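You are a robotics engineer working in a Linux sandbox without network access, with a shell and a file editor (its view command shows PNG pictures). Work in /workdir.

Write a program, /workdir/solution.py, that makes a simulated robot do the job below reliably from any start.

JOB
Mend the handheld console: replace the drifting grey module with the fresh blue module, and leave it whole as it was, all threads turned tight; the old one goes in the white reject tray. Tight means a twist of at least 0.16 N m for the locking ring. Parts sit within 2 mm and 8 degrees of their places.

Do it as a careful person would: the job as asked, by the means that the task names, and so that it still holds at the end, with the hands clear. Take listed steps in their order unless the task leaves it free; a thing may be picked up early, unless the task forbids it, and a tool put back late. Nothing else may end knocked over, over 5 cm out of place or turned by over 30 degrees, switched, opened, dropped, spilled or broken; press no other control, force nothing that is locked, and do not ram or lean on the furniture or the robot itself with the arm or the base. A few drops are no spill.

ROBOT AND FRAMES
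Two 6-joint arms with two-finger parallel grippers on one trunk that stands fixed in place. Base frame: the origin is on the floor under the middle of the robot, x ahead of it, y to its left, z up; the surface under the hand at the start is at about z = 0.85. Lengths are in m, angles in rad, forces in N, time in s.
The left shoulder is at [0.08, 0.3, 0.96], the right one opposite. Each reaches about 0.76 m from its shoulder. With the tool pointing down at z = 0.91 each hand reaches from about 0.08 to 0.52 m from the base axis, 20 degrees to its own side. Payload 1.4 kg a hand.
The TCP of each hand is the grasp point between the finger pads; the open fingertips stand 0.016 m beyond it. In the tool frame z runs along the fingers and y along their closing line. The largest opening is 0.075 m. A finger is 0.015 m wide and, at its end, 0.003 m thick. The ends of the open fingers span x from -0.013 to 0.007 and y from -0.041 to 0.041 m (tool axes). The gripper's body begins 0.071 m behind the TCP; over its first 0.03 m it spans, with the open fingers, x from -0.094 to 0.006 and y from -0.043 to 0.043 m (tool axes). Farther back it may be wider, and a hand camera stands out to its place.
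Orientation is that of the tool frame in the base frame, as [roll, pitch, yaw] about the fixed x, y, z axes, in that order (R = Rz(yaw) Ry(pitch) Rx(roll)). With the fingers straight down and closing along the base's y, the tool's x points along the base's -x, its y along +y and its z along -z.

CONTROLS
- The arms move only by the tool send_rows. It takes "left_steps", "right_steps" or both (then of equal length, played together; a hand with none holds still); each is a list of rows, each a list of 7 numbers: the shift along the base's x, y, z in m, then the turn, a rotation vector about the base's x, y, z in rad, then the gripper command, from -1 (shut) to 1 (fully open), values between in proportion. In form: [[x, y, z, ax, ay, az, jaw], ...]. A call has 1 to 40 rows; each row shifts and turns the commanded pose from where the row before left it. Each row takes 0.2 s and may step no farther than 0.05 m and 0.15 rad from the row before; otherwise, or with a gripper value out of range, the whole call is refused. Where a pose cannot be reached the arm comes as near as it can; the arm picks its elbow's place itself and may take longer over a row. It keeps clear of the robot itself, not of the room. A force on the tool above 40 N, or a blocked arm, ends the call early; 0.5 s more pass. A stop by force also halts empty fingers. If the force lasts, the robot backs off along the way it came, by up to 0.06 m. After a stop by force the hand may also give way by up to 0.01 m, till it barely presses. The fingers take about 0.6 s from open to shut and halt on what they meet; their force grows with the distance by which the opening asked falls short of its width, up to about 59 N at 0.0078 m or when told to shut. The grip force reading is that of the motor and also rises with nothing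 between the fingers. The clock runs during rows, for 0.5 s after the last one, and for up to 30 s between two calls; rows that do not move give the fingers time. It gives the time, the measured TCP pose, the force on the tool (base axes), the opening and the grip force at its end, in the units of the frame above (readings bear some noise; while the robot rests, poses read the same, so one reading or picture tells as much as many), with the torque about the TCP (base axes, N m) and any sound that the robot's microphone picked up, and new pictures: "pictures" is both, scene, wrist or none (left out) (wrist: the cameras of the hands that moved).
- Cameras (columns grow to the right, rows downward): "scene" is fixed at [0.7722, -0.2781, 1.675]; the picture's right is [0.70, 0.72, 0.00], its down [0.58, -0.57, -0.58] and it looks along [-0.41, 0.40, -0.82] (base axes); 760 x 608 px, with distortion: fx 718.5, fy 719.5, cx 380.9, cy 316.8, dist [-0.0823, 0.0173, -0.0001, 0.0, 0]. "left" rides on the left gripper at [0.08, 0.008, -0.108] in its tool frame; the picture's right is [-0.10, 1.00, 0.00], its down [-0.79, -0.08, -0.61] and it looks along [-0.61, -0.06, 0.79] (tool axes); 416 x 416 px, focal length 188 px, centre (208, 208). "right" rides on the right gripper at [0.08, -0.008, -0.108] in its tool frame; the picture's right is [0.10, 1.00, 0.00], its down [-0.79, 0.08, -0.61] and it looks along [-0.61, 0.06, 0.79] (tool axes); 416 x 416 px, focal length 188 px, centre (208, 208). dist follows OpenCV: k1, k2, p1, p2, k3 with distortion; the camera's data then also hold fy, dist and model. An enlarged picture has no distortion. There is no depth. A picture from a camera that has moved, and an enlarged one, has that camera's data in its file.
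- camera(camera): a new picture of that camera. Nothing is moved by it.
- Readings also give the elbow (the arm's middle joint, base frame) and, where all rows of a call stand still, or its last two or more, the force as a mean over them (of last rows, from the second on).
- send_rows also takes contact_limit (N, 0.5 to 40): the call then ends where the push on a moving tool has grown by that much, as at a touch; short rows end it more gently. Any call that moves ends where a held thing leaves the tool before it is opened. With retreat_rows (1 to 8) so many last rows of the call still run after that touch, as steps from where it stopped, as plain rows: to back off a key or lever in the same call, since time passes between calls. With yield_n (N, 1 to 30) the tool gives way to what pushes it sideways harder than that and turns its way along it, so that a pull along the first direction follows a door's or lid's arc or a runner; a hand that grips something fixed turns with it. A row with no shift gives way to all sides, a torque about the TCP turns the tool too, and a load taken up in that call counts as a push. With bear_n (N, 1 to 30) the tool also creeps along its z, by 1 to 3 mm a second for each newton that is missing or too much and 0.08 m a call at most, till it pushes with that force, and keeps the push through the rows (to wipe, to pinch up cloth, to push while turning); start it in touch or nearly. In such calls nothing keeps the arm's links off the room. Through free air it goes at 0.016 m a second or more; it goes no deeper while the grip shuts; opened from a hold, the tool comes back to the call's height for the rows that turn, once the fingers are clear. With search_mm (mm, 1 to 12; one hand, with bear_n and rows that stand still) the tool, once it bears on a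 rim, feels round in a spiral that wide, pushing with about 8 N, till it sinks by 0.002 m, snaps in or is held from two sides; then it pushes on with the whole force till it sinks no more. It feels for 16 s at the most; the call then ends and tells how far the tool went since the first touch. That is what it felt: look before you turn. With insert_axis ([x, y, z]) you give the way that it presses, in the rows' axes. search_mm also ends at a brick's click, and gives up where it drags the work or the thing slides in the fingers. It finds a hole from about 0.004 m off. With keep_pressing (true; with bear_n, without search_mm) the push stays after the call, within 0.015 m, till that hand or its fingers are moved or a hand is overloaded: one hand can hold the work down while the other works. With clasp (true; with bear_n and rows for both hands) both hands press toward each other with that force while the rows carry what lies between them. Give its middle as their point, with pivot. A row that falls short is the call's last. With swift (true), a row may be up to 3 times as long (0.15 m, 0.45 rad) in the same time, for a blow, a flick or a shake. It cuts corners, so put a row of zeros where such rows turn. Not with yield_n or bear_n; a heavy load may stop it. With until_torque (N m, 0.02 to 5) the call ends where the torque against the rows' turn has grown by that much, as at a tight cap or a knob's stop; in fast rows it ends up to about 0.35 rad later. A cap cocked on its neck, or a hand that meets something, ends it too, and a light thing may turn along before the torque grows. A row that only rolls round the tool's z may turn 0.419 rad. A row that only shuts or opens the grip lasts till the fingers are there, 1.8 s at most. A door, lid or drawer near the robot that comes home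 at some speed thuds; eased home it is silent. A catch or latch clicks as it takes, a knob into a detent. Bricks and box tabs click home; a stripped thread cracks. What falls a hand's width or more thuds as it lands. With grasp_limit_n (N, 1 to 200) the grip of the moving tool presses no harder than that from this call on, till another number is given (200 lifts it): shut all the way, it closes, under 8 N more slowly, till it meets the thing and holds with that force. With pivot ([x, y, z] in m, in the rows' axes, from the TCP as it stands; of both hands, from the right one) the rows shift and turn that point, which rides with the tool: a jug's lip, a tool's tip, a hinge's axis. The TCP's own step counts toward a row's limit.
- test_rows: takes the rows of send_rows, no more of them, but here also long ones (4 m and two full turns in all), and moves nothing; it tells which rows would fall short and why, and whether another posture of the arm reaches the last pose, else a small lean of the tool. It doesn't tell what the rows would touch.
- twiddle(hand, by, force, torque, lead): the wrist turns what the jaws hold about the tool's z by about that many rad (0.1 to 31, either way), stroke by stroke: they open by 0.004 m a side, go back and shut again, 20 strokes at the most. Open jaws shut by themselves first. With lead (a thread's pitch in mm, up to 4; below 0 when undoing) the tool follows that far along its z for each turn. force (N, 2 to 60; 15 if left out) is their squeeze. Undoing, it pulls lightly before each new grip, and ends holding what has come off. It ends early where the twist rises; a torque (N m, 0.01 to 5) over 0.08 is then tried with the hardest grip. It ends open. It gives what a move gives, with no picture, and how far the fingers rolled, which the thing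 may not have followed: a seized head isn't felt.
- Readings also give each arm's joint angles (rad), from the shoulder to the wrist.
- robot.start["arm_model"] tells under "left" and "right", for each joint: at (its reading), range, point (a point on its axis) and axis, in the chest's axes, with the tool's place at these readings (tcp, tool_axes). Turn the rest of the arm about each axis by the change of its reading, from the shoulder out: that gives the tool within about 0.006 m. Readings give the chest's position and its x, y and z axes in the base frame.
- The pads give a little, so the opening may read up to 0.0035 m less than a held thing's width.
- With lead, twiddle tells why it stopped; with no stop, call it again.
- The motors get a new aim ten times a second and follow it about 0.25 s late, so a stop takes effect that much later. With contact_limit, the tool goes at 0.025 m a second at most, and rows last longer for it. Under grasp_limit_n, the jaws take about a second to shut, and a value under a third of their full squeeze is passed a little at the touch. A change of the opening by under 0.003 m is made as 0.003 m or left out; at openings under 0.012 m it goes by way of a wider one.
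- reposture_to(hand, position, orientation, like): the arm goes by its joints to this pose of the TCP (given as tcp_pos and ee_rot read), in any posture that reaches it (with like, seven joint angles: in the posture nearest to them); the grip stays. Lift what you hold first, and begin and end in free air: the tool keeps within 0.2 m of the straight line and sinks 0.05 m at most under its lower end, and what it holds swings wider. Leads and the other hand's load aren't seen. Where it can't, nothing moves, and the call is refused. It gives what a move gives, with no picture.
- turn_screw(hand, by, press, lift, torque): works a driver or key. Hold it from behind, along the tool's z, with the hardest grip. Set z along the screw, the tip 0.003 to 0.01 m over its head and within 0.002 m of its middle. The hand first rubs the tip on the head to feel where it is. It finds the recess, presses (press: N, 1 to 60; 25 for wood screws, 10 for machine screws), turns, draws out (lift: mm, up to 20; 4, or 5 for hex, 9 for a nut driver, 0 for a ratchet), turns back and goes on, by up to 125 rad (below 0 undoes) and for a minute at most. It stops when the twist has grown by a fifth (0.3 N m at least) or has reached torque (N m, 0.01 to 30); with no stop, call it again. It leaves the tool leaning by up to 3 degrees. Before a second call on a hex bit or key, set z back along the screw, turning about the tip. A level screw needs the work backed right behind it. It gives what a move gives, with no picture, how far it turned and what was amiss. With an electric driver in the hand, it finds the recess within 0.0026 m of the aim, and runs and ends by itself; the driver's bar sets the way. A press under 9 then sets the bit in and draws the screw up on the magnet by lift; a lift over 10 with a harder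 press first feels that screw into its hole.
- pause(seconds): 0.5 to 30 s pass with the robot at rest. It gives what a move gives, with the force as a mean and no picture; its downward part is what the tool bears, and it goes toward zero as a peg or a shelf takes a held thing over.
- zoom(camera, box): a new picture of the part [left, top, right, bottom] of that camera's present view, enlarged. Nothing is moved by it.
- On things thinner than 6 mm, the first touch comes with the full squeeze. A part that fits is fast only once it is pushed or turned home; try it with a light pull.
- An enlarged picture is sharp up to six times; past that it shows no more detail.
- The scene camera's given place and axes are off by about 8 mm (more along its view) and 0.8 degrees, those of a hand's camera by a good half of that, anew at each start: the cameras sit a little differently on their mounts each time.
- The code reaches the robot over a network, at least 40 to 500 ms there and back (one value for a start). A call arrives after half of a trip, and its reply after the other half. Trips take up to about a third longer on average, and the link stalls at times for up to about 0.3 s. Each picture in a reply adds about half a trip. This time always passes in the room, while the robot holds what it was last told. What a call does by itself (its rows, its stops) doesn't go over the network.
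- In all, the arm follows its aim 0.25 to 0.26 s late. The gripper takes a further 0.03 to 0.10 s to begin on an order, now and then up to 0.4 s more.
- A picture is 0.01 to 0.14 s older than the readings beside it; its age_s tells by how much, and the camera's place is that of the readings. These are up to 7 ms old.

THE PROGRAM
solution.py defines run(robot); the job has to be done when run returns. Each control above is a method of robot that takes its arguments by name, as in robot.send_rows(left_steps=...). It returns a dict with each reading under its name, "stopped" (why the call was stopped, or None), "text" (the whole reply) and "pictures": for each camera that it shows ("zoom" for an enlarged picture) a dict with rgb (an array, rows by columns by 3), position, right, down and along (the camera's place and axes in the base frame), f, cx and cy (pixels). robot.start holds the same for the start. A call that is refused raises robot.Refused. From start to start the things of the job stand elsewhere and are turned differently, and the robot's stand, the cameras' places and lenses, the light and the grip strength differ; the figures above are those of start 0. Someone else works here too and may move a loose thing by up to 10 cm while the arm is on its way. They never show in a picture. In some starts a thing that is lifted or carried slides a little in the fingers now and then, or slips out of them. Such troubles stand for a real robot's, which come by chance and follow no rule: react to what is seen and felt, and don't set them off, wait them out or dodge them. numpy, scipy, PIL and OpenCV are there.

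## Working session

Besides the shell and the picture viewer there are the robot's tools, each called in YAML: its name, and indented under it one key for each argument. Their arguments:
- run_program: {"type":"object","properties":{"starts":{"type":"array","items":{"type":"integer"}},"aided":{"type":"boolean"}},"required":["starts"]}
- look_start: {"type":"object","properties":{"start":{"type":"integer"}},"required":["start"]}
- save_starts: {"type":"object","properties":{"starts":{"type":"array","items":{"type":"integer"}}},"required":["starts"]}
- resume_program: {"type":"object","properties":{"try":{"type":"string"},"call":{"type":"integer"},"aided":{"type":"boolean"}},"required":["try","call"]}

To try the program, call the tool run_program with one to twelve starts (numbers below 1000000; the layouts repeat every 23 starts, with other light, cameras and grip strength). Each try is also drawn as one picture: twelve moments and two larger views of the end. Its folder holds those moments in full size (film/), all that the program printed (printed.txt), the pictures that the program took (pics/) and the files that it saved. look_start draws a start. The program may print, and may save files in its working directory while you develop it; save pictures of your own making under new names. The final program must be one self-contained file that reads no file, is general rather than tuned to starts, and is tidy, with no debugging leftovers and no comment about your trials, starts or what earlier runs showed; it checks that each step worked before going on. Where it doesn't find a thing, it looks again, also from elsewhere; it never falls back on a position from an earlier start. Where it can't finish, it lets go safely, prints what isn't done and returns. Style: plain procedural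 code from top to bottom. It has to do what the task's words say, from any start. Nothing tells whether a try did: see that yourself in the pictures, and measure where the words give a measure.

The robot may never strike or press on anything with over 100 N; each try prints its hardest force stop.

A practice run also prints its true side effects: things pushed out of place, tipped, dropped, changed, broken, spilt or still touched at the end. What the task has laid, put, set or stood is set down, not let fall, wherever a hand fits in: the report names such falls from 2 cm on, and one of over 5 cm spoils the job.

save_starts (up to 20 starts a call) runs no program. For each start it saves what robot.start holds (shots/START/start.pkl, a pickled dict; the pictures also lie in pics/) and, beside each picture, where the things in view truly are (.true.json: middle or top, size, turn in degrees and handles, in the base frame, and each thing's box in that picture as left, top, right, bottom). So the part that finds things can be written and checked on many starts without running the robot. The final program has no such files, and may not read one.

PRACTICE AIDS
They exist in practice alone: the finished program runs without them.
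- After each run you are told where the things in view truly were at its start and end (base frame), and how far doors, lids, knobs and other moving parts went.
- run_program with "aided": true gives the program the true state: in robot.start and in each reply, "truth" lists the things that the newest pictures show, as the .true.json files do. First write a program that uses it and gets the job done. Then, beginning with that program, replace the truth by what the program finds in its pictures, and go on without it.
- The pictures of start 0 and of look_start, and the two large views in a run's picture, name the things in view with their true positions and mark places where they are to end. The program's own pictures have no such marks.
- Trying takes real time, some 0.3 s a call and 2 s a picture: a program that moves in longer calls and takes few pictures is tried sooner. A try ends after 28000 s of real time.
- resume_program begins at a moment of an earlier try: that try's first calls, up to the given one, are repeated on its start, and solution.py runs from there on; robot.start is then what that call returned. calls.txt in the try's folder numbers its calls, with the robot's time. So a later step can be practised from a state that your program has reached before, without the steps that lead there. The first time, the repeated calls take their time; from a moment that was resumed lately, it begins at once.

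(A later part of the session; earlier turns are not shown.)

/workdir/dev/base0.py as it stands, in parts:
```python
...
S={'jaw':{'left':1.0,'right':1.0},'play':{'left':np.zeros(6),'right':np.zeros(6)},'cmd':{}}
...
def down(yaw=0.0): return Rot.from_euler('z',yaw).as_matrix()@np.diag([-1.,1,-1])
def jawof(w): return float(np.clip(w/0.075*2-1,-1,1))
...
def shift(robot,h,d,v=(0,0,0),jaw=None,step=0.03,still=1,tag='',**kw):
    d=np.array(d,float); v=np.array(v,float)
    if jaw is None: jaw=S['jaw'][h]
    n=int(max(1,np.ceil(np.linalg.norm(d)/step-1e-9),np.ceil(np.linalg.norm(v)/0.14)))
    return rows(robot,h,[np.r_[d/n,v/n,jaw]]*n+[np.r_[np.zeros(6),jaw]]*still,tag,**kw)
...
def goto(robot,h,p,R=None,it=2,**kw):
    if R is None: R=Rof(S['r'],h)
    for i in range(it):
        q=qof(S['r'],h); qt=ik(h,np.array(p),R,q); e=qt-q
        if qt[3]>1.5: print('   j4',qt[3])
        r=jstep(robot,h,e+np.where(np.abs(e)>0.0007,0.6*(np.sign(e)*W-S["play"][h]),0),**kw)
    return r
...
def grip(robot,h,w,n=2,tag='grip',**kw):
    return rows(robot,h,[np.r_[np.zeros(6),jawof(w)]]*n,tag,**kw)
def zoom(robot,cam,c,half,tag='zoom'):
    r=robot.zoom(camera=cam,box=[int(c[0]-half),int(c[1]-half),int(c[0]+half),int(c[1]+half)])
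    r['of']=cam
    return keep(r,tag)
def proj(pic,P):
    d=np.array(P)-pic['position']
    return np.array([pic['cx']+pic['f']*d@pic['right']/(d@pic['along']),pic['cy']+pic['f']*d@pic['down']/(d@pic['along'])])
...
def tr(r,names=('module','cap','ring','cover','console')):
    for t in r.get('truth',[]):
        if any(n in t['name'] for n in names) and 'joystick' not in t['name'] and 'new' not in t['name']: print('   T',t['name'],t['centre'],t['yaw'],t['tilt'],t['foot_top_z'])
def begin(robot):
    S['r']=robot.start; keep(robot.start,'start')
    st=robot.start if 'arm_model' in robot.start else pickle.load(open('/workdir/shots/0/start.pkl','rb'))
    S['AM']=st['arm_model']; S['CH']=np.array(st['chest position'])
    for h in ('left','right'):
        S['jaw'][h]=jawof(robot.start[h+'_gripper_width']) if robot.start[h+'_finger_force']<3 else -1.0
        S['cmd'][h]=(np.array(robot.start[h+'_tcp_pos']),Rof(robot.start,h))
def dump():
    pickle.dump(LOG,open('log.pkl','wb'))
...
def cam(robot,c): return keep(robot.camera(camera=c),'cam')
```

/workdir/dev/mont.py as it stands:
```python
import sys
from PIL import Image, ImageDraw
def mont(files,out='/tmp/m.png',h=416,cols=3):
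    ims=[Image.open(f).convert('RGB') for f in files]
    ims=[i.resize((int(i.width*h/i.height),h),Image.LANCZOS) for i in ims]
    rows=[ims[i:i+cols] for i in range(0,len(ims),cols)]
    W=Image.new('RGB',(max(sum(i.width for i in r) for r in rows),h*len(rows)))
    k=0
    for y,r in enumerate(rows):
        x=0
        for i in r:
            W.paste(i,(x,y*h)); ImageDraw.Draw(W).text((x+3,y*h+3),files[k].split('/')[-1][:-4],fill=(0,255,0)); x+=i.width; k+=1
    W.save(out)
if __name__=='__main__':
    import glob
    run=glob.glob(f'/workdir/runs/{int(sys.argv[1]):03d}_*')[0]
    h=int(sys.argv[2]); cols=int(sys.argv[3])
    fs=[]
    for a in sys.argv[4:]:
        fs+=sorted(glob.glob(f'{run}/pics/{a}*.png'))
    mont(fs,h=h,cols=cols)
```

```bash
cd /workdir; grep -E "locking|>>" runs/011_start0/printed.txt | cut -c1-100 | uniq | tail -20 ; grep -B1 -E "locking" runs/011_start0/printed.txt | grep " l t" | tail -22 | cut -c1-120; python3 dev/mont.py 11 416 3 '*zoom'
```

```text
   T locking ring [0.433, 0.111, 0.872] -87.0 0 [0.864, 0.88]
   T locking ring [0.433, 0.111, 0.872] -86.0 0 [0.864, 0.88]
   T locking ring [0.432, 0.111, 0.872] -85.0 0 [0.864, 0.88]
   T locking ring [0.432, 0.111, 0.872] -84.0 0 [0.864, 0.88]
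   T locking ring [0.432, 0.111, 0.873] -10.0 0 [0.864, 0.881]
   T locking ring [0.433, 0.111, 0.873] 69.0 0 [0.865, 0.881]
   T locking ring [0.433, 0.111, 0.873] 149.0 0 [0.865, 0.881]
   T locking ring [0.433, 0.111, 0.873] 150.0 0 [0.865, 0.881]
   T locking ring [0.433, 0.112, 0.873] -130.0 0 [0.865, 0.881]
   T locking ring [0.433, 0.111, 0.874] -50.0 0 [0.865, 0.882]
   T locking ring [0.432, 0.111, 0.874] 29.0 1 [0.865, 0.883]
   T locking ring [0.432, 0.111, 0.875] 110.0 3 [0.865, 0.884]
   T locking ring [0.432, 0.111, 0.875] -170.0 2 [0.865, 0.884]
   T locking ring [0.432, 0.111, 0.874] -90.0 2 [0.865, 0.883]
   T locking ring [0.432, 0.111, 0.874] -90.0 2 [0.866, 0.883]
   T locking ring [0.432, 0.111, 0.874] -11.0 2 [0.865, 0.883]
   T locking ring [0.432, 0.111, 0.874] 69.0 2 [0.865, 0.884]
   T locking ring [0.432, 0.111, 0.874] 150.0 3 [0.865, 0.884]
   T locking ring [0.432, 0.111, 0.874] -131.0 2 [0.865, 0.884]
   T locking ring [0.432, 0.111, 0.874] -51.0 1 [0.865, 0.883]
 l t=121.1 p [0.4377 0.1115 0.8864] e [ 1.1   0.58 79.1 ] F [3.2, 0.9, 2.7] T [0.0, 0.02, -0.06] w 0.0446 g 36.0
 l t=122.2 p [0.4369 0.1121 0.8868] e [ 1.24  0.7  79.33] F [1.1, 0.7, -2.4] T [-0.09, -0.05, -0.07] w 0.0446 g 36.8
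 l t=131.8 p [0.4365 0.1082 0.8864] e [ 0.72  0.36 79.33] F [2.8, 0.8, 2.9] T [-0.26, -0.4, -0.1] w 0.0446 g 36.1
 l t=132.9 p [0.436  0.1083 0.8868] e [ 0.85  0.3  79.62] F [1.1, 0.2, -0.4] T [-0.24, -0.42, -0.08] w 0.0446 g 35.5
 l t=143.2 p [0.4358 0.1064 0.8891] e [-0.46  0.51 79.73] F [2.5, -0.4, 2.7] T [0.06, 0.02, -0.07] w 0.044 g 35.1
 l t=144.3 p [0.4349 0.1066 0.8897] e [-0.23  0.62 79.67] F [-0.2, 1.1, -0.3] T [-0.05, -0.03, -0.06] w 0.044 g 34.7
 l t=154.1 p [0.4363 0.108  0.8891] e [ 0.39  0.17 79.73] F [-1.4, 1.4, 2.0] T [0.03, -0.02, -0.03] w 0.0443 g 35.5
 l t=155.2 p [0.4355 0.1082 0.8896] e [ 0.49  0.25 79.73] F [-1.0, 1.3, -1.6] T [-0.04, -0.05, -0.01] w 0.0443 g 35.0
 l t=165.2 p [0.4362 0.1072 0.8911] e [ 0.33  0.44 79.62] F [3.6, -0.5, 2.0] T [0.08, 0.02, -0.03] w 0.0443 g 34.9
 l t=166.4 p [0.4357 0.1076 0.8915] e [ 0.6   0.5  79.62] F [2.9, -0.3, 0.1] T [0.02, 0.0, -0.04] w 0.0443 g 34.7
 l t=176.3 p [0.4356 0.1074 0.8872] e [-0.67  0.74 79.62] F [1.1, 0.2, 2.4] T [-0.01, -0.03, -0.05] w 0.0434 g 34.7
 l t=177.5 p [0.4347 0.1078 0.8877] e [-0.42  0.86 79.5 ] F [-0.5, 1.9, -0.9] T [-0.05, -0.03, -0.05] w 0.0434 g 34.7
 l t=187.1 p [0.4362 0.1077 0.8869] e [ 0.01  0.82 79.5 ] F [3.9, -1.0, 2.7] T [-0.01, 0.0, -0.06] w 0.0446 g 34.8
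 l t=188.2 p [0.4355 0.1081 0.8871] e [ 0.24  0.93 79.61] F [2.2, 1.5, 0.3] T [0.02, -0.05, -0.07] w 0.0446 g 35.4
 l t=198.4 p [0.436  0.1073 0.8896] e [ 0.31  0.66 79.5 ] F [3.4, -0.6, 3.0] T [0.08, 0.05, -0.05] w 0.0443 g 35.4
 l t=199.6 p [0.4352 0.1075 0.8903] e [ 0.5   0.82 79.61] F [3.5, -0.5, -0.1] T [0.01, -0.01, -0.11] w 0.0443 g 35.0
 l t=209.2 p [0.4366 0.1086 0.8908] e [ 0.57  0.15 79.68] F [4.4, -0.7, 3.9] T [0.06, 0.03, -0.04] w 0.0431 g 34.5
 l t=210.3 p [0.4359 0.1087 0.8909] e [ 0.76  0.31 79.79] F [1.4, 0.4, -0.3] T [-0.01, -0.02, -0.03] w 0.0431 g 34.3
 l t=220.1 p [0.4372 0.1095 0.8917] e [ 0.88  0.17 79.5 ] F [5.2, -1.6, 4.4] T [0.01, 0.03, -0.09] w 0.0443 g 35.2
 l t=221.3 p [0.4367 0.1098 0.8917] e [ 1.02  0.29 79.5 ] F [0.6, 1.1, 0.3] T [-0.02, -0.03, -0.05] w 0.0443 g 35.3
 l t=231.0 p [0.4369 0.1107 0.8858] e [-1.05  0.42 80.02] F [4.0, -0.7, 4.2] T [0.03, 0.0, -0.04] w 0.0443 g 35.0
 l t=232.2 p [0.4361 0.1109 0.8861] e [-0.83  0.44 80.02] F [-3.1, 3.0, -0.2] T [-0.02, -0.04, -0.05] w 0.0443 g 35.3
```

```bash
cd /workdir; cat > dev/e1.py <<'E'
def run(robot):
    begin(robot); L='left'
    S['jaw']['left']=jawof(0.06)
    sc=pickle.load(open('/workdir/shots/0/start.pkl','rb'))['pictures']['scene']
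    grip(robot,L,0,n=1,grasp_limit_n=30)
    r=shift(robot,L,[0,0,0.04],pictures='wrist'); tr(r,['ring','grey'])
    goto(robot,L,[0.425,0.22,0.93],down(0.7),it=1)
    r=goto(robot,L,[0.425,0.22,0.877],down(0.7),it=2,pictures='wrist'); tr(r,['ring'])
    r=goto(robot,L,[0.425,0.22,0.874],down(0.7),it=1,pictures='wrist'); tr(r,['ring'])
    grip(robot,L,0.06,n=1)
    goto(robot,L,[0.425,0.22,0.93],down(0.7),it=1)
    zoom(robot,'scene',proj(sc,[0.432,0.111,0.87]),35)
    r=cam(robot,'right')
    zoom(robot,'right',np.clip(proj(r['pictures']['right'],[0.432,0.111,0.87]),40,376),40)
    for yaw in (0,0.7,1.4):
        r=goto(robot,L,[0.434,0.108,0.91],down(yaw),it=1,pictures='wrist')
        zoom(robot,L,(208,185),35)
    tr(r)
    dump()
E
cat dev/base0.py dev/e1.py > solution.py; tail -2 runs/011_start0/calls.txt
```

```text
164 234.5 s camera
165 234.7 s zoom
```

resume_program:
  try: "011_start0"
  call: 165
  aided: true

```text
start 0: the program ran to its end; ended at 254 s after 17 calls; force stops 0; side effects: handheld is still touched; picture: runs/012_start0/film.png
truly, at the start (base frame, m): fresh blue module middle [0.521, 0.292, 0.861], turned 77.0 degrees; console grip cover middle [0.42, 0.111, 0.874], turned -90.0 degrees; console thumb cap middle [0.432, 0.111, 0.887], turned -90.0 degrees; white reject tray top [0.41, -0.185, 0.854], turned -90.0 degrees; spares tray middle [0.41, 0.225, 0.853], turned -90.0 degrees; white reject tray middle [0.41, -0.185, 0.853], turned -90.0 degrees; rubber stamp middle [0.615, 0.335, 0.889], turned -90.0 degrees; board brush middle [0.595, -0.2, 0.867], turned -10.0 degrees; repair ticket middle [0.587, 0.45, 0.85], turned -90.0 degrees; sponge middle [0.6, 0.17, 0.866]; handheld console middle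 [0.42, 0.02, 0.873], turned -90.0 degrees; ink pad middle [0.7, 0.445, 0.858], turned -90.0 degrees; flux-stained main board middle [0.613, -0.05, 0.854], turned -90.0 degrees; scrap tray middle [0.72, 0.25, 0.867], turned -90.0 degrees; worn joystick module middle [0.723, 0.272, 0.863], turned -90.0 degrees; new joystick module middle [0.696, 0.16, 0.863], turned -90.0 degrees
truly, at the end (base frame, m): fresh blue module middle [0.521, 0.292, 0.861], turned 77.0 degrees; locking ring middle [0.426, 0.223, 0.862], turned -93.0 degrees; console grip cover middle [0.398, 0.358, 0.86], turned -92.0 degrees; drifting grey module middle [0.432, 0.111, 0.875], turned -90.0 degrees; white reject tray top [0.41, -0.185, 0.854], turned -90.0 degrees; handheld console middle [0.421, 0.021, 0.873], turned -90.0 degrees; spares tray middle [0.41, 0.225, 0.853], turned -90.0 degrees; white reject tray middle [0.41, -0.185, 0.853], turned -90.0 degrees; sponge middle [0.6, 0.17, 0.866]; flux-stained main board middle [0.613, -0.05, 0.854], turned -90.0 degrees; board tray middle [0.655, -0.05, 0.856], turned -90.0 degrees; board brush middle [0.595, -0.2, 0.867], turned -10.0 degrees; new joystick module middle [0.696, 0.122, 0.863], turned -90.0 degrees; new joystick module middle [0.696, 0.084, 0.863], turned -90.0 degrees; new joystick module middle [0.696, 0.16, 0.863], turned -90.0 degrees; unsoldered main board middle [0.701, -0.05, 0.854], turned -90.0 degrees
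grip l t=236.5 p [0.4344 0.1054 0.8829] e [-1.36  0.97 80.31] F [0.62, 0.16, 1.12] T [0.01, 0.01, 0.02] w 0.0443 g 28.2
 l t=237.8 p [0.4292 0.1082 0.9096] e [ 0.96  2.2  80.28] F [0.1, -0.3, -1.5] T [0.0, -0.04, 0.0] w 0.0443 g 28.4
   T locking ring [0.426, 0.114, 0.9] -52.0 3 [0.89, 0.909]
   T drifting grey module [0.432, 0.111, 0.875] -90.0 0 [0.864, 0.886]
 l t=239.7 p [0.4251 0.2207 0.9321] e [ 0.26 -0.78 40.43] F [-0.9, -1.0, -2.0] T [0.01, -0.02, 0.07] w 0.0443 g 28.4
 l t=241.2 p [0.4257 0.2201 0.8773] e [ 0.1  -0.21 39.97] F [-2.8, -0.3, -0.2] T [0.01, 0.01, 0.0] w 0.0443 g 28.1
 l t=242.3 p [0.425  0.2199 0.875 ] e [ 0.06 -0.1  40.26] F [1.4, 0.1, 0.9] T [0.04, 0.01, -0.03] w 0.0443 g 28.6
   T locking ring [0.425, 0.223, 0.867] -93.0 0 [0.859, 0.876]
 l t=243.5 p [0.4246 0.2198 0.8748] e [-0.26  0.09 39.8 ] F [-4.2, -0.3, -0.2] T [0.08, -0.05, 0.08] w 0.0443 g 28.1
   T locking ring [0.425, 0.222, 0.867] -93.0 0 [0.859, 0.876]
grip l t=244.6 p [0.4249 0.2197 0.8747] e [-0.31  0.07 39.8 ] F [-1.26, -0.2, 0.45] T [0.03, 0.02, 0.03] w 0.0605 g 0.0
 l t=246.1 p [0.4225 0.2197 0.9305] e [ 0.27  0.22 40.2 ] F [0.5, 0.4, -1.0] T [-0.05, -0.02, -0.07] w 0.0605 g 0.1
 l t=248.8 p [0.4337 0.1075 0.9115] e [-0.6  -0.8   0.43] F [-6.8, 2.7, -1.5] T [0.02, -0.04, 0.04] w 0.0605 g 0.0
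 l t=251.2 p [0.435  0.1069 0.9063] e [ 0.81  0.79 39.62] F [4.5, -1.6, -0.1] T [-0.03, 0.03, -0.04] w 0.0605 g 0.1
 l t=253.6 p [0.4355 0.1075 0.912 ] e [-0.37  0.99 80.07] F [2.0, -1.4, 0.0] T [0.04, 0.02, -0.02] w 0.0605 g 0.0
   T fresh blue module [0.521, 0.292, 0.861] 77.0 0 [0.85, 0.872]
   T locking ring [0.426, 0.223, 0.862] -93.0 0 [0.854, 0.87]
   T console grip cover [0.398, 0.358, 0.86] -92.0 0 [0.85, 0.87]
   T drifting grey module [0.432, 0.111, 0.875] -90.0 0 [0.864, 0.886]
   T handheld console [0.421, 0.021, 0.873] -90.0 0 [0.85, 0.896]
```

```bash
cd /workdir; python3 dev/mont.py 12 520 3 '*zoom'
```

```text
(no output)
```

View /tmp/m.png

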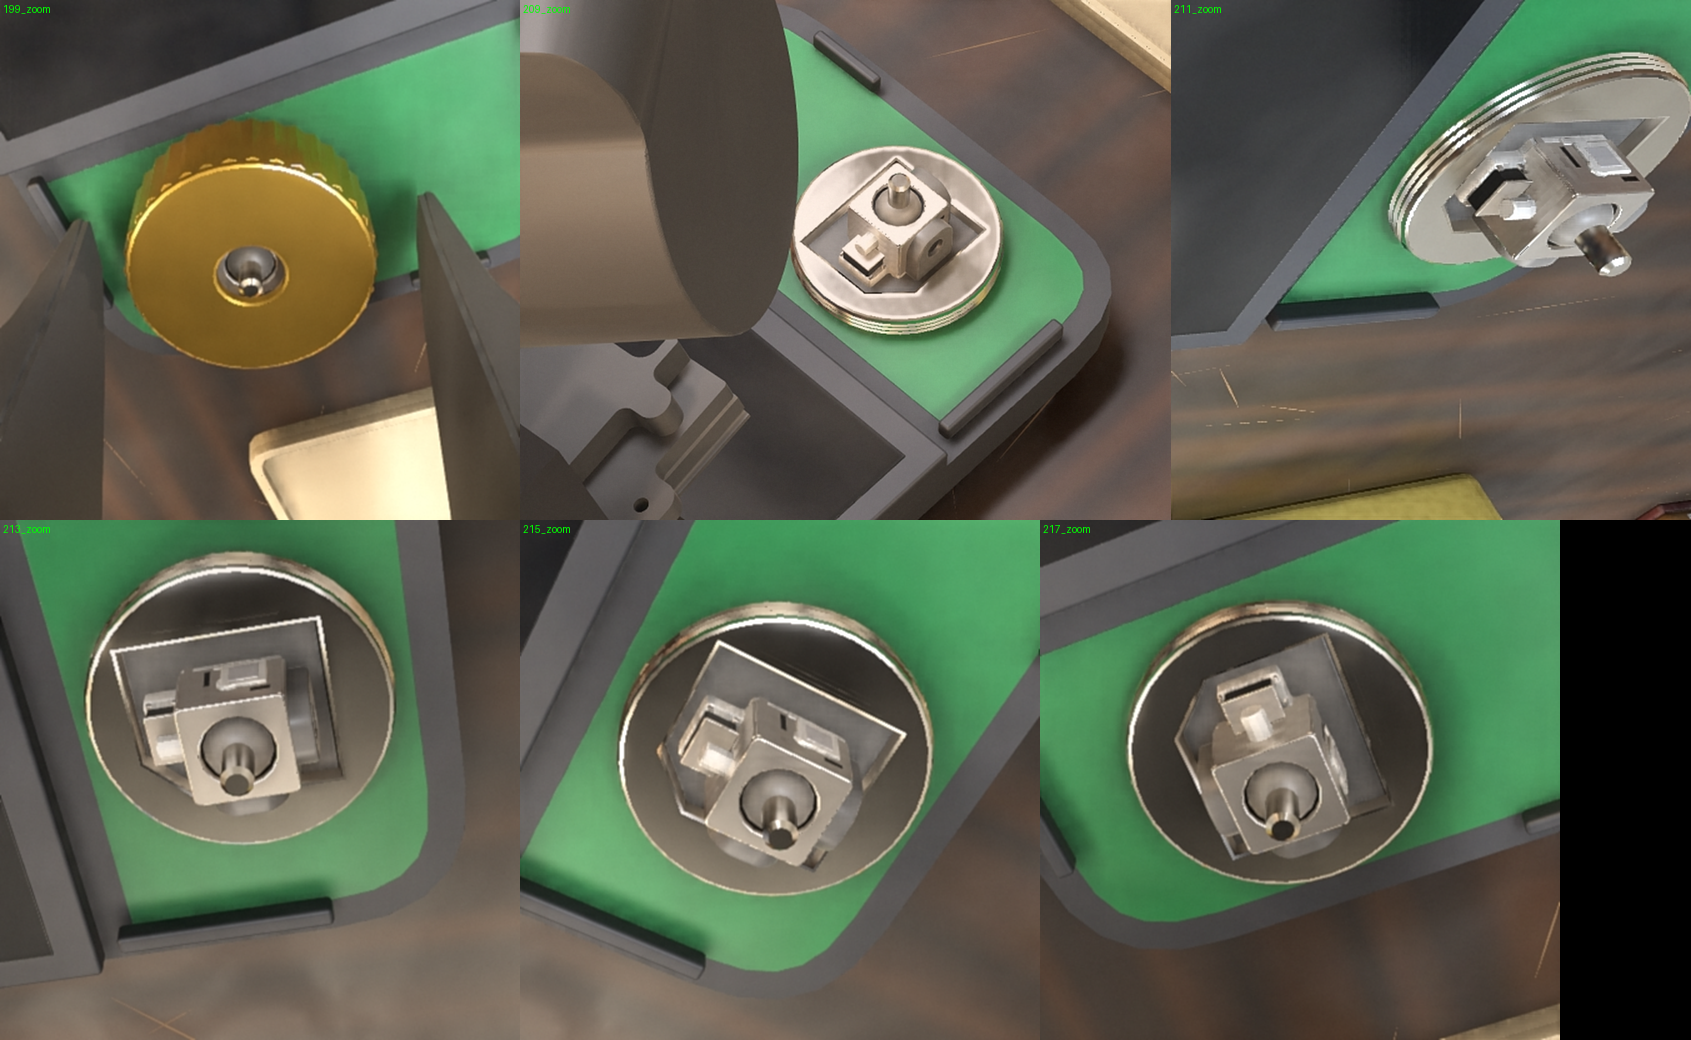

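```bash
cd /workdir; cat > dev/e1.py <<'E'
def run(robot):
    begin(robot); L='left'
    S['jaw']['left']=jawof(0.06)
    sc=pickle.load(open('/workdir/shots/0/start.pkl','rb'))['pictures']['scene']
    r=goto(robot,L,[0.435,0.108,0.91],down(np.pi/2),it=1,jaw=jawof(0.035))
    r=goto(robot,L,[0.436,0.108,0.887],down(np.pi/2),it=3)
    zoom(robot,L,(208,190),35)
    grip(robot,L,0,n=1,grasp_limit_n=30)
    zoom(robot,L,(208,190),35)
    for i in range(8):
        r=shift(robot,L,[0,0,0.003],still=2,pictures='wrist'); tr(r,['grey'])
    r=shift(robot,L,[0,0,0.02],still=2,pictures='wrist'); tr(r,['grey'])
    zoom(robot,L,(208,190),35)
    r=cam(robot,'right')
    zoom(robot,'right',np.clip(proj(r['pictures']['right'],[0.432,0.111,0.885]),50,366),50)
    r=goto(robot,L,[0.436,0.125,0.91],down(np.pi/2),it=1)
    zoom(robot,L,(208,175),35)
    r=goto(robot,L,[0.436,0.25,0.93],down(0.7),it=1)
    zoom(robot,'scene',proj(sc,[0.432,0.111,0.87]),25)
    dump()
E
cat dev/base0.py dev/e1.py > solution.py; tail -1 runs/012_start0/calls.txt
```

```text
182 253.8 s zoom
```

resume_program:
  try: "012_start0"
  call: 182
  aided: true

```text
start 0: the program ran to its end; ended at 277 s after 23 calls; force stops 0; side effects: handheld is still touched; handheld worn is still touched; picture: runs/013_start0/film.png
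truly, at the start (base frame, m): fresh blue module middle [0.521, 0.292, 0.861], turned 77.0 degrees; console grip cover middle [0.42, 0.111, 0.874], turned -90.0 degrees; console thumb cap middle [0.432, 0.111, 0.887], turned -90.0 degrees; white reject tray top [0.41, -0.185, 0.854], turned -90.0 degrees; spares tray middle [0.41, 0.225, 0.853], turned -90.0 degrees; white reject tray middle [0.41, -0.185, 0.853], turned -90.0 degrees; rubber stamp middle [0.615, 0.335, 0.889], turned -90.0 degrees; board brush middle [0.595, -0.2, 0.867], turned -10.0 degrees; repair ticket middle [0.587, 0.45, 0.85], turned -90.0 degrees; sponge middle [0.6, 0.17, 0.866]; handheld console middle [0.42, 0.02, 0.873], turned -90.0 degrees; ink pad middle [0.7, 0.445, 0.858], turned -90.0 degrees; flux-stained main board middle [0.613, -0.05, 0.854], turned -90.0 degrees; scrap tray middle [0.72, 0.25, 0.867], turned -90.0 degrees; worn joystick module middle [0.723, 0.272, 0.863], turned -90.0 degrees; new joystick module middle [0.696, 0.16, 0.863], turned -90.0 degrees
truly, at the end (base frame, m): fresh blue module middle [0.521, 0.292, 0.861], turned 77.0 degrees; locking ring middle [0.426, 0.223, 0.862], turned -93.0 degrees; console grip cover middle [0.398, 0.358, 0.86], turned -92.0 degrees; console thumb cap middle [0.389, 0.252, 0.863], turned -90.0 degrees; drifting grey module middle [0.434, 0.253, 0.924], turned -143.0 degrees; white reject tray top [0.41, -0.185, 0.854], turned -90.0 degrees; handheld console middle [0.421, 0.021, 0.873], turned -90.0 degrees; spares tray middle [0.41, 0.225, 0.853], turned -90.0 degrees; white reject tray middle [0.41, -0.185, 0.853], turned -90.0 degrees; flux-stained main board middle [0.613, -0.05, 0.854], turned -90.0 degrees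; sponge middle [0.6, 0.17, 0.866]; rubber stamp middle [0.615, 0.335, 0.889], turned -90.0 degrees; board tray middle [0.655, -0.05, 0.856], turned -90.0 degrees; board brush middle [0.595, -0.2, 0.867], turned -10.0 degrees; repair ticket middle [0.587, 0.45, 0.85], turned -90.0 degrees; unsoldered main board middle [0.701, -0.05, 0.854], turned -90.0 degrees
e [-0.34  0.02 90.62] F [6.5, -1.7, 0.8] T [0.01, 0.03, -0.01] w 0.0353 g 0.1
 l t=256.4 p [0.4355 0.1075 0.891 ] e [-0.66 -0.39 90.33] F [-1.3, -0.1, 2.4] T [-0.01, 0.03, 0.06] w 0.0353 g 0.0
 l t=257.5 p [0.4345 0.1084 0.8867] e [ 0.07  0.07 90.1 ] F [-3.9, 2.7, -0.3] T [0.01, -0.01, 0.02] w 0.0353 g 0.0
 l t=258.6 p [0.4366 0.1077 0.8868] e [-0.02  0.34 89.82] F [-3.7, 1.3, -1.7] T [0.02, -0.07, 0.03] w 0.0353 g 0.0
grip l t=260.4 p [0.4375 0.1066 0.8866] e [ 0.07  0.25 89.59] F [-2.25, 0.91, -0.06] T [-0.06, -0.1, 0.1] w 0.0161 g 26.6
 l t=261.9 p [0.4371 0.1066 0.8867] e [ 0.16  0.34 89.82] F [-4.42, 1.44, -2.86] T [-0.11, -0.14, 0.15] w 0.0161 g 26.4
   T drifting grey module [0.432, 0.111, 0.875] -90.0 0 [0.864, 0.886]
 l t=263.3 p [0.437  0.1064 0.8868] e [ 0.48  0.48 89.87] F [-4.22, 1.59, -2.47] T [-0.21, -0.3, 0.18] w 0.0161 g 25.8
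   T drifting grey module [0.433, 0.111, 0.875] -90.0 1 [0.864, 0.886]
 l t=264.8 p [0.4372 0.1064 0.8888] e [ 0.61  0.61 90.22] F [-6.03, 2.02, -4.6] T [-0.03, -0.05, 0.04] w 0.0155 g 28.3
     >> heard: pop
   T drifting grey module [0.433, 0.111, 0.877] -91.0 1 [0.866, 0.888]
 l t=266.1 p [0.437  0.1065 0.8892] e [ 0.79  0.61 90.22] F [-3.84, 1.72, -4.25] T [-0.08, -0.05, 0.12] w 0.0155 g 27.9
   T drifting grey module [0.433, 0.111, 0.877] -91.0 1 [0.866, 0.888]
 l t=267.5 p [0.4369 0.107  0.8898] e [ 0.88  0.7  90.27] F [-2.96, 0.93, -5.11] T [-0.09, -0.06, 0.11] w 0.0155 g 27.5
   T drifting grey module [0.433, 0.111, 0.877] -91.0 1 [0.866, 0.889]
 l t=268.8 p [0.4357 0.1072 0.8959] e [ 1.42  0.97 90.22] F [-1.24, 0.35, -1.95] T [0.0, -0.02, 0.03] w 0.0152 g 26.6
   T drifting grey module [0.431, 0.112, 0.884] -93.0 2 [0.872, 0.895]
 l t=270.2 p [0.4356 0.107  0.8987] e [ 1.51  0.88 90.1 ] F [-0.68, 0.24, -1.67] T [0.0, -0.03, 0.03] w 0.0152 g 26.7
   T drifting grey module [0.431, 0.112, 0.887] -93.0 2 [0.875, 0.898]
 l t=271.5 p [0.4352 0.1069 0.9013] e [ 1.65  1.02 90.1 ] F [0.32, -0.15, -1.38] T [0.01, -0.03, 0.02] w 0.0152 g 27.7
   T drifting grey module [0.43, 0.112, 0.889] -93.0 3 [0.878, 0.9]
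 l t=272.8 p [0.4359 0.1066 0.9224] e [ 1.56  0.93 90.1 ] F [0.17, 0.2, -2.18] T [-0.04, 0.01, 0.06] w 0.0152 g 27.0
   T drifting grey module [0.431, 0.111, 0.91] -93.0 3 [0.899, 0.921]
 l t=274.6 p [0.4369 0.1257 0.9088] e [-0.07 -0.43 89.3 ] F [4.7, -1.2, 0.5] T [-0.01, 0.04, 0.0] w 0.0152 g 26.5
 l t=277.1 p [0.4347 0.2503 0.9343] e [-0.54  0.36 40.03] F [-3.6, -0.8, -1.4] T [0.03, -0.01, 0.01] w 0.0152 g 27.4
```

```bash
cd /workdir; python3 dev/mont.py 13 480 3 '*zoom'
```

```text
(no output)
```

View /tmp/m.png

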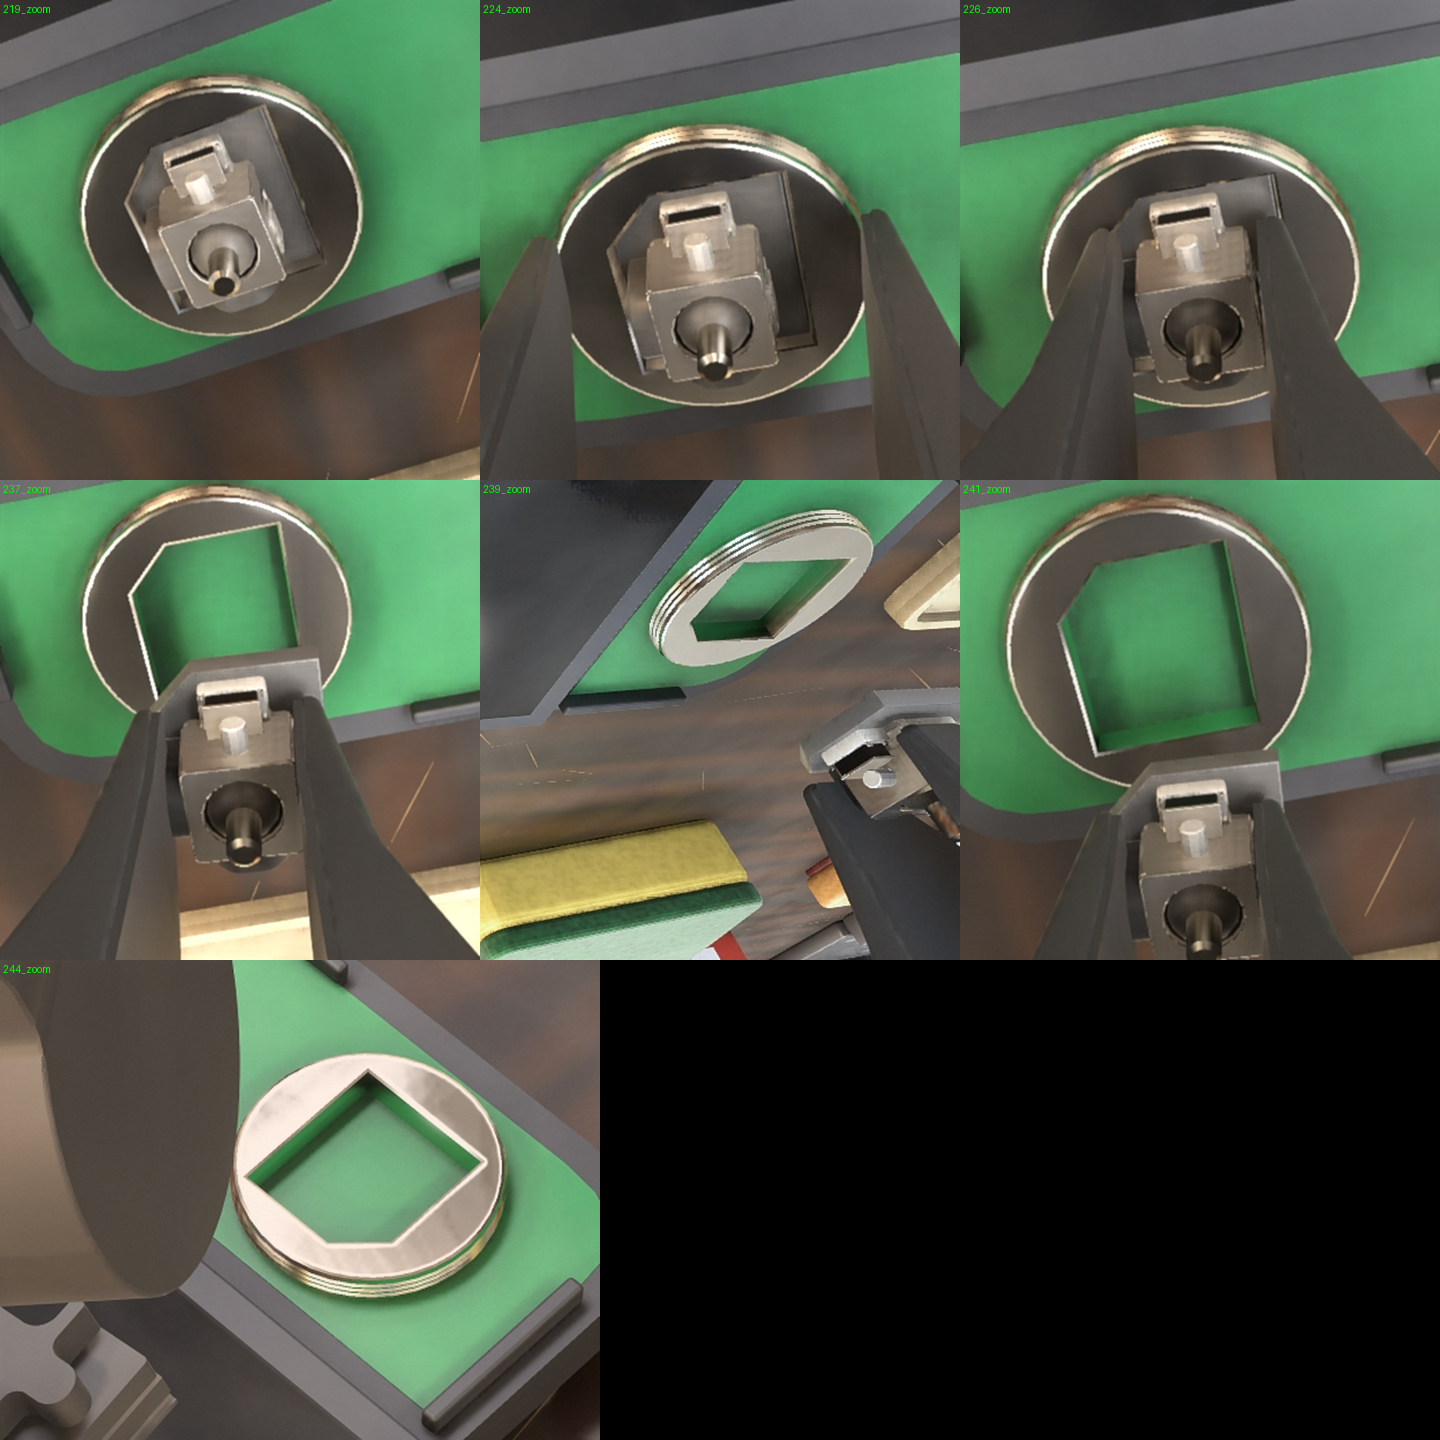

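```bash
cd /workdir
cat > dev/vis0.py <<'E'
import numpy as np, cv2, pickle, glob
from scipy.spatial.transform import Rotation as Rot
np.set_printoptions(precision=4,suppress=True,linewidth=170)
def log(n): return pickle.load(open(glob.glob(f'/workdir/runs/{n:03d}_*/log.pkl')[0],'rb'))
def loadpic(path):
    import json
    p=json.load(open(path[:-4]+'.json')); p={k:(np.array(v) if isinstance(v,list) else v) for k,v in p.items()}
    p['rgb']=cv2.imread(path)[:,:,::-1].copy(); return p
def project(pic,P):
    d=np.asarray(P)-pic['position']; z=d@pic['along']
    return np.stack([pic['cx']+pic['f']*(d@pic['right'])/z,pic['cy']+pic['f']*(d@pic['down'])/z],-1)
def rectify(pic,c,z,hx,hy,res=1e-4,grid=0.01,yaw=0):
    xs=np.arange(-hx,hx,res); ys=np.arange(-hy,hy,res)
    X,Y=np.meshgrid(xs,-ys); cs,sn=np.cos(yaw),np.sin(yaw)
    u=project(pic,np.stack([c[0]+cs*X-sn*Y,c[1]+sn*X+cs*Y,np.full_like(X,z)],-1)).astype(np.float32)-0.5
    im=cv2.remap(pic['rgb'],u[...,0],u[...,1],cv2.INTER_CUBIC)[:,:,::-1].copy()
    for x in np.arange(-20,21)*grid:
        for y in np.arange(-20,21)*grid:
            cv2.drawMarker(im,(int(round((x+hx)/res)),int(round((hy-y)/res))),(255,0,0) if x or y else (0,0,255),cv2.MARKER_CROSS,7)
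    return im
E
python3 - <<'E'
import sys; sys.path.insert(0,'/workdir/dev')
from vis0 import *
p=loadpic('/workdir/runs/003_start0/pics/001_zoom.png')
a=rectify(p,(0.42-0.0065,0.111-0.0),0.882,0.075,0.05,res=1.25e-4)
cv2.imwrite('/tmp/p.png',a)
E
```

```text
(no output)
```

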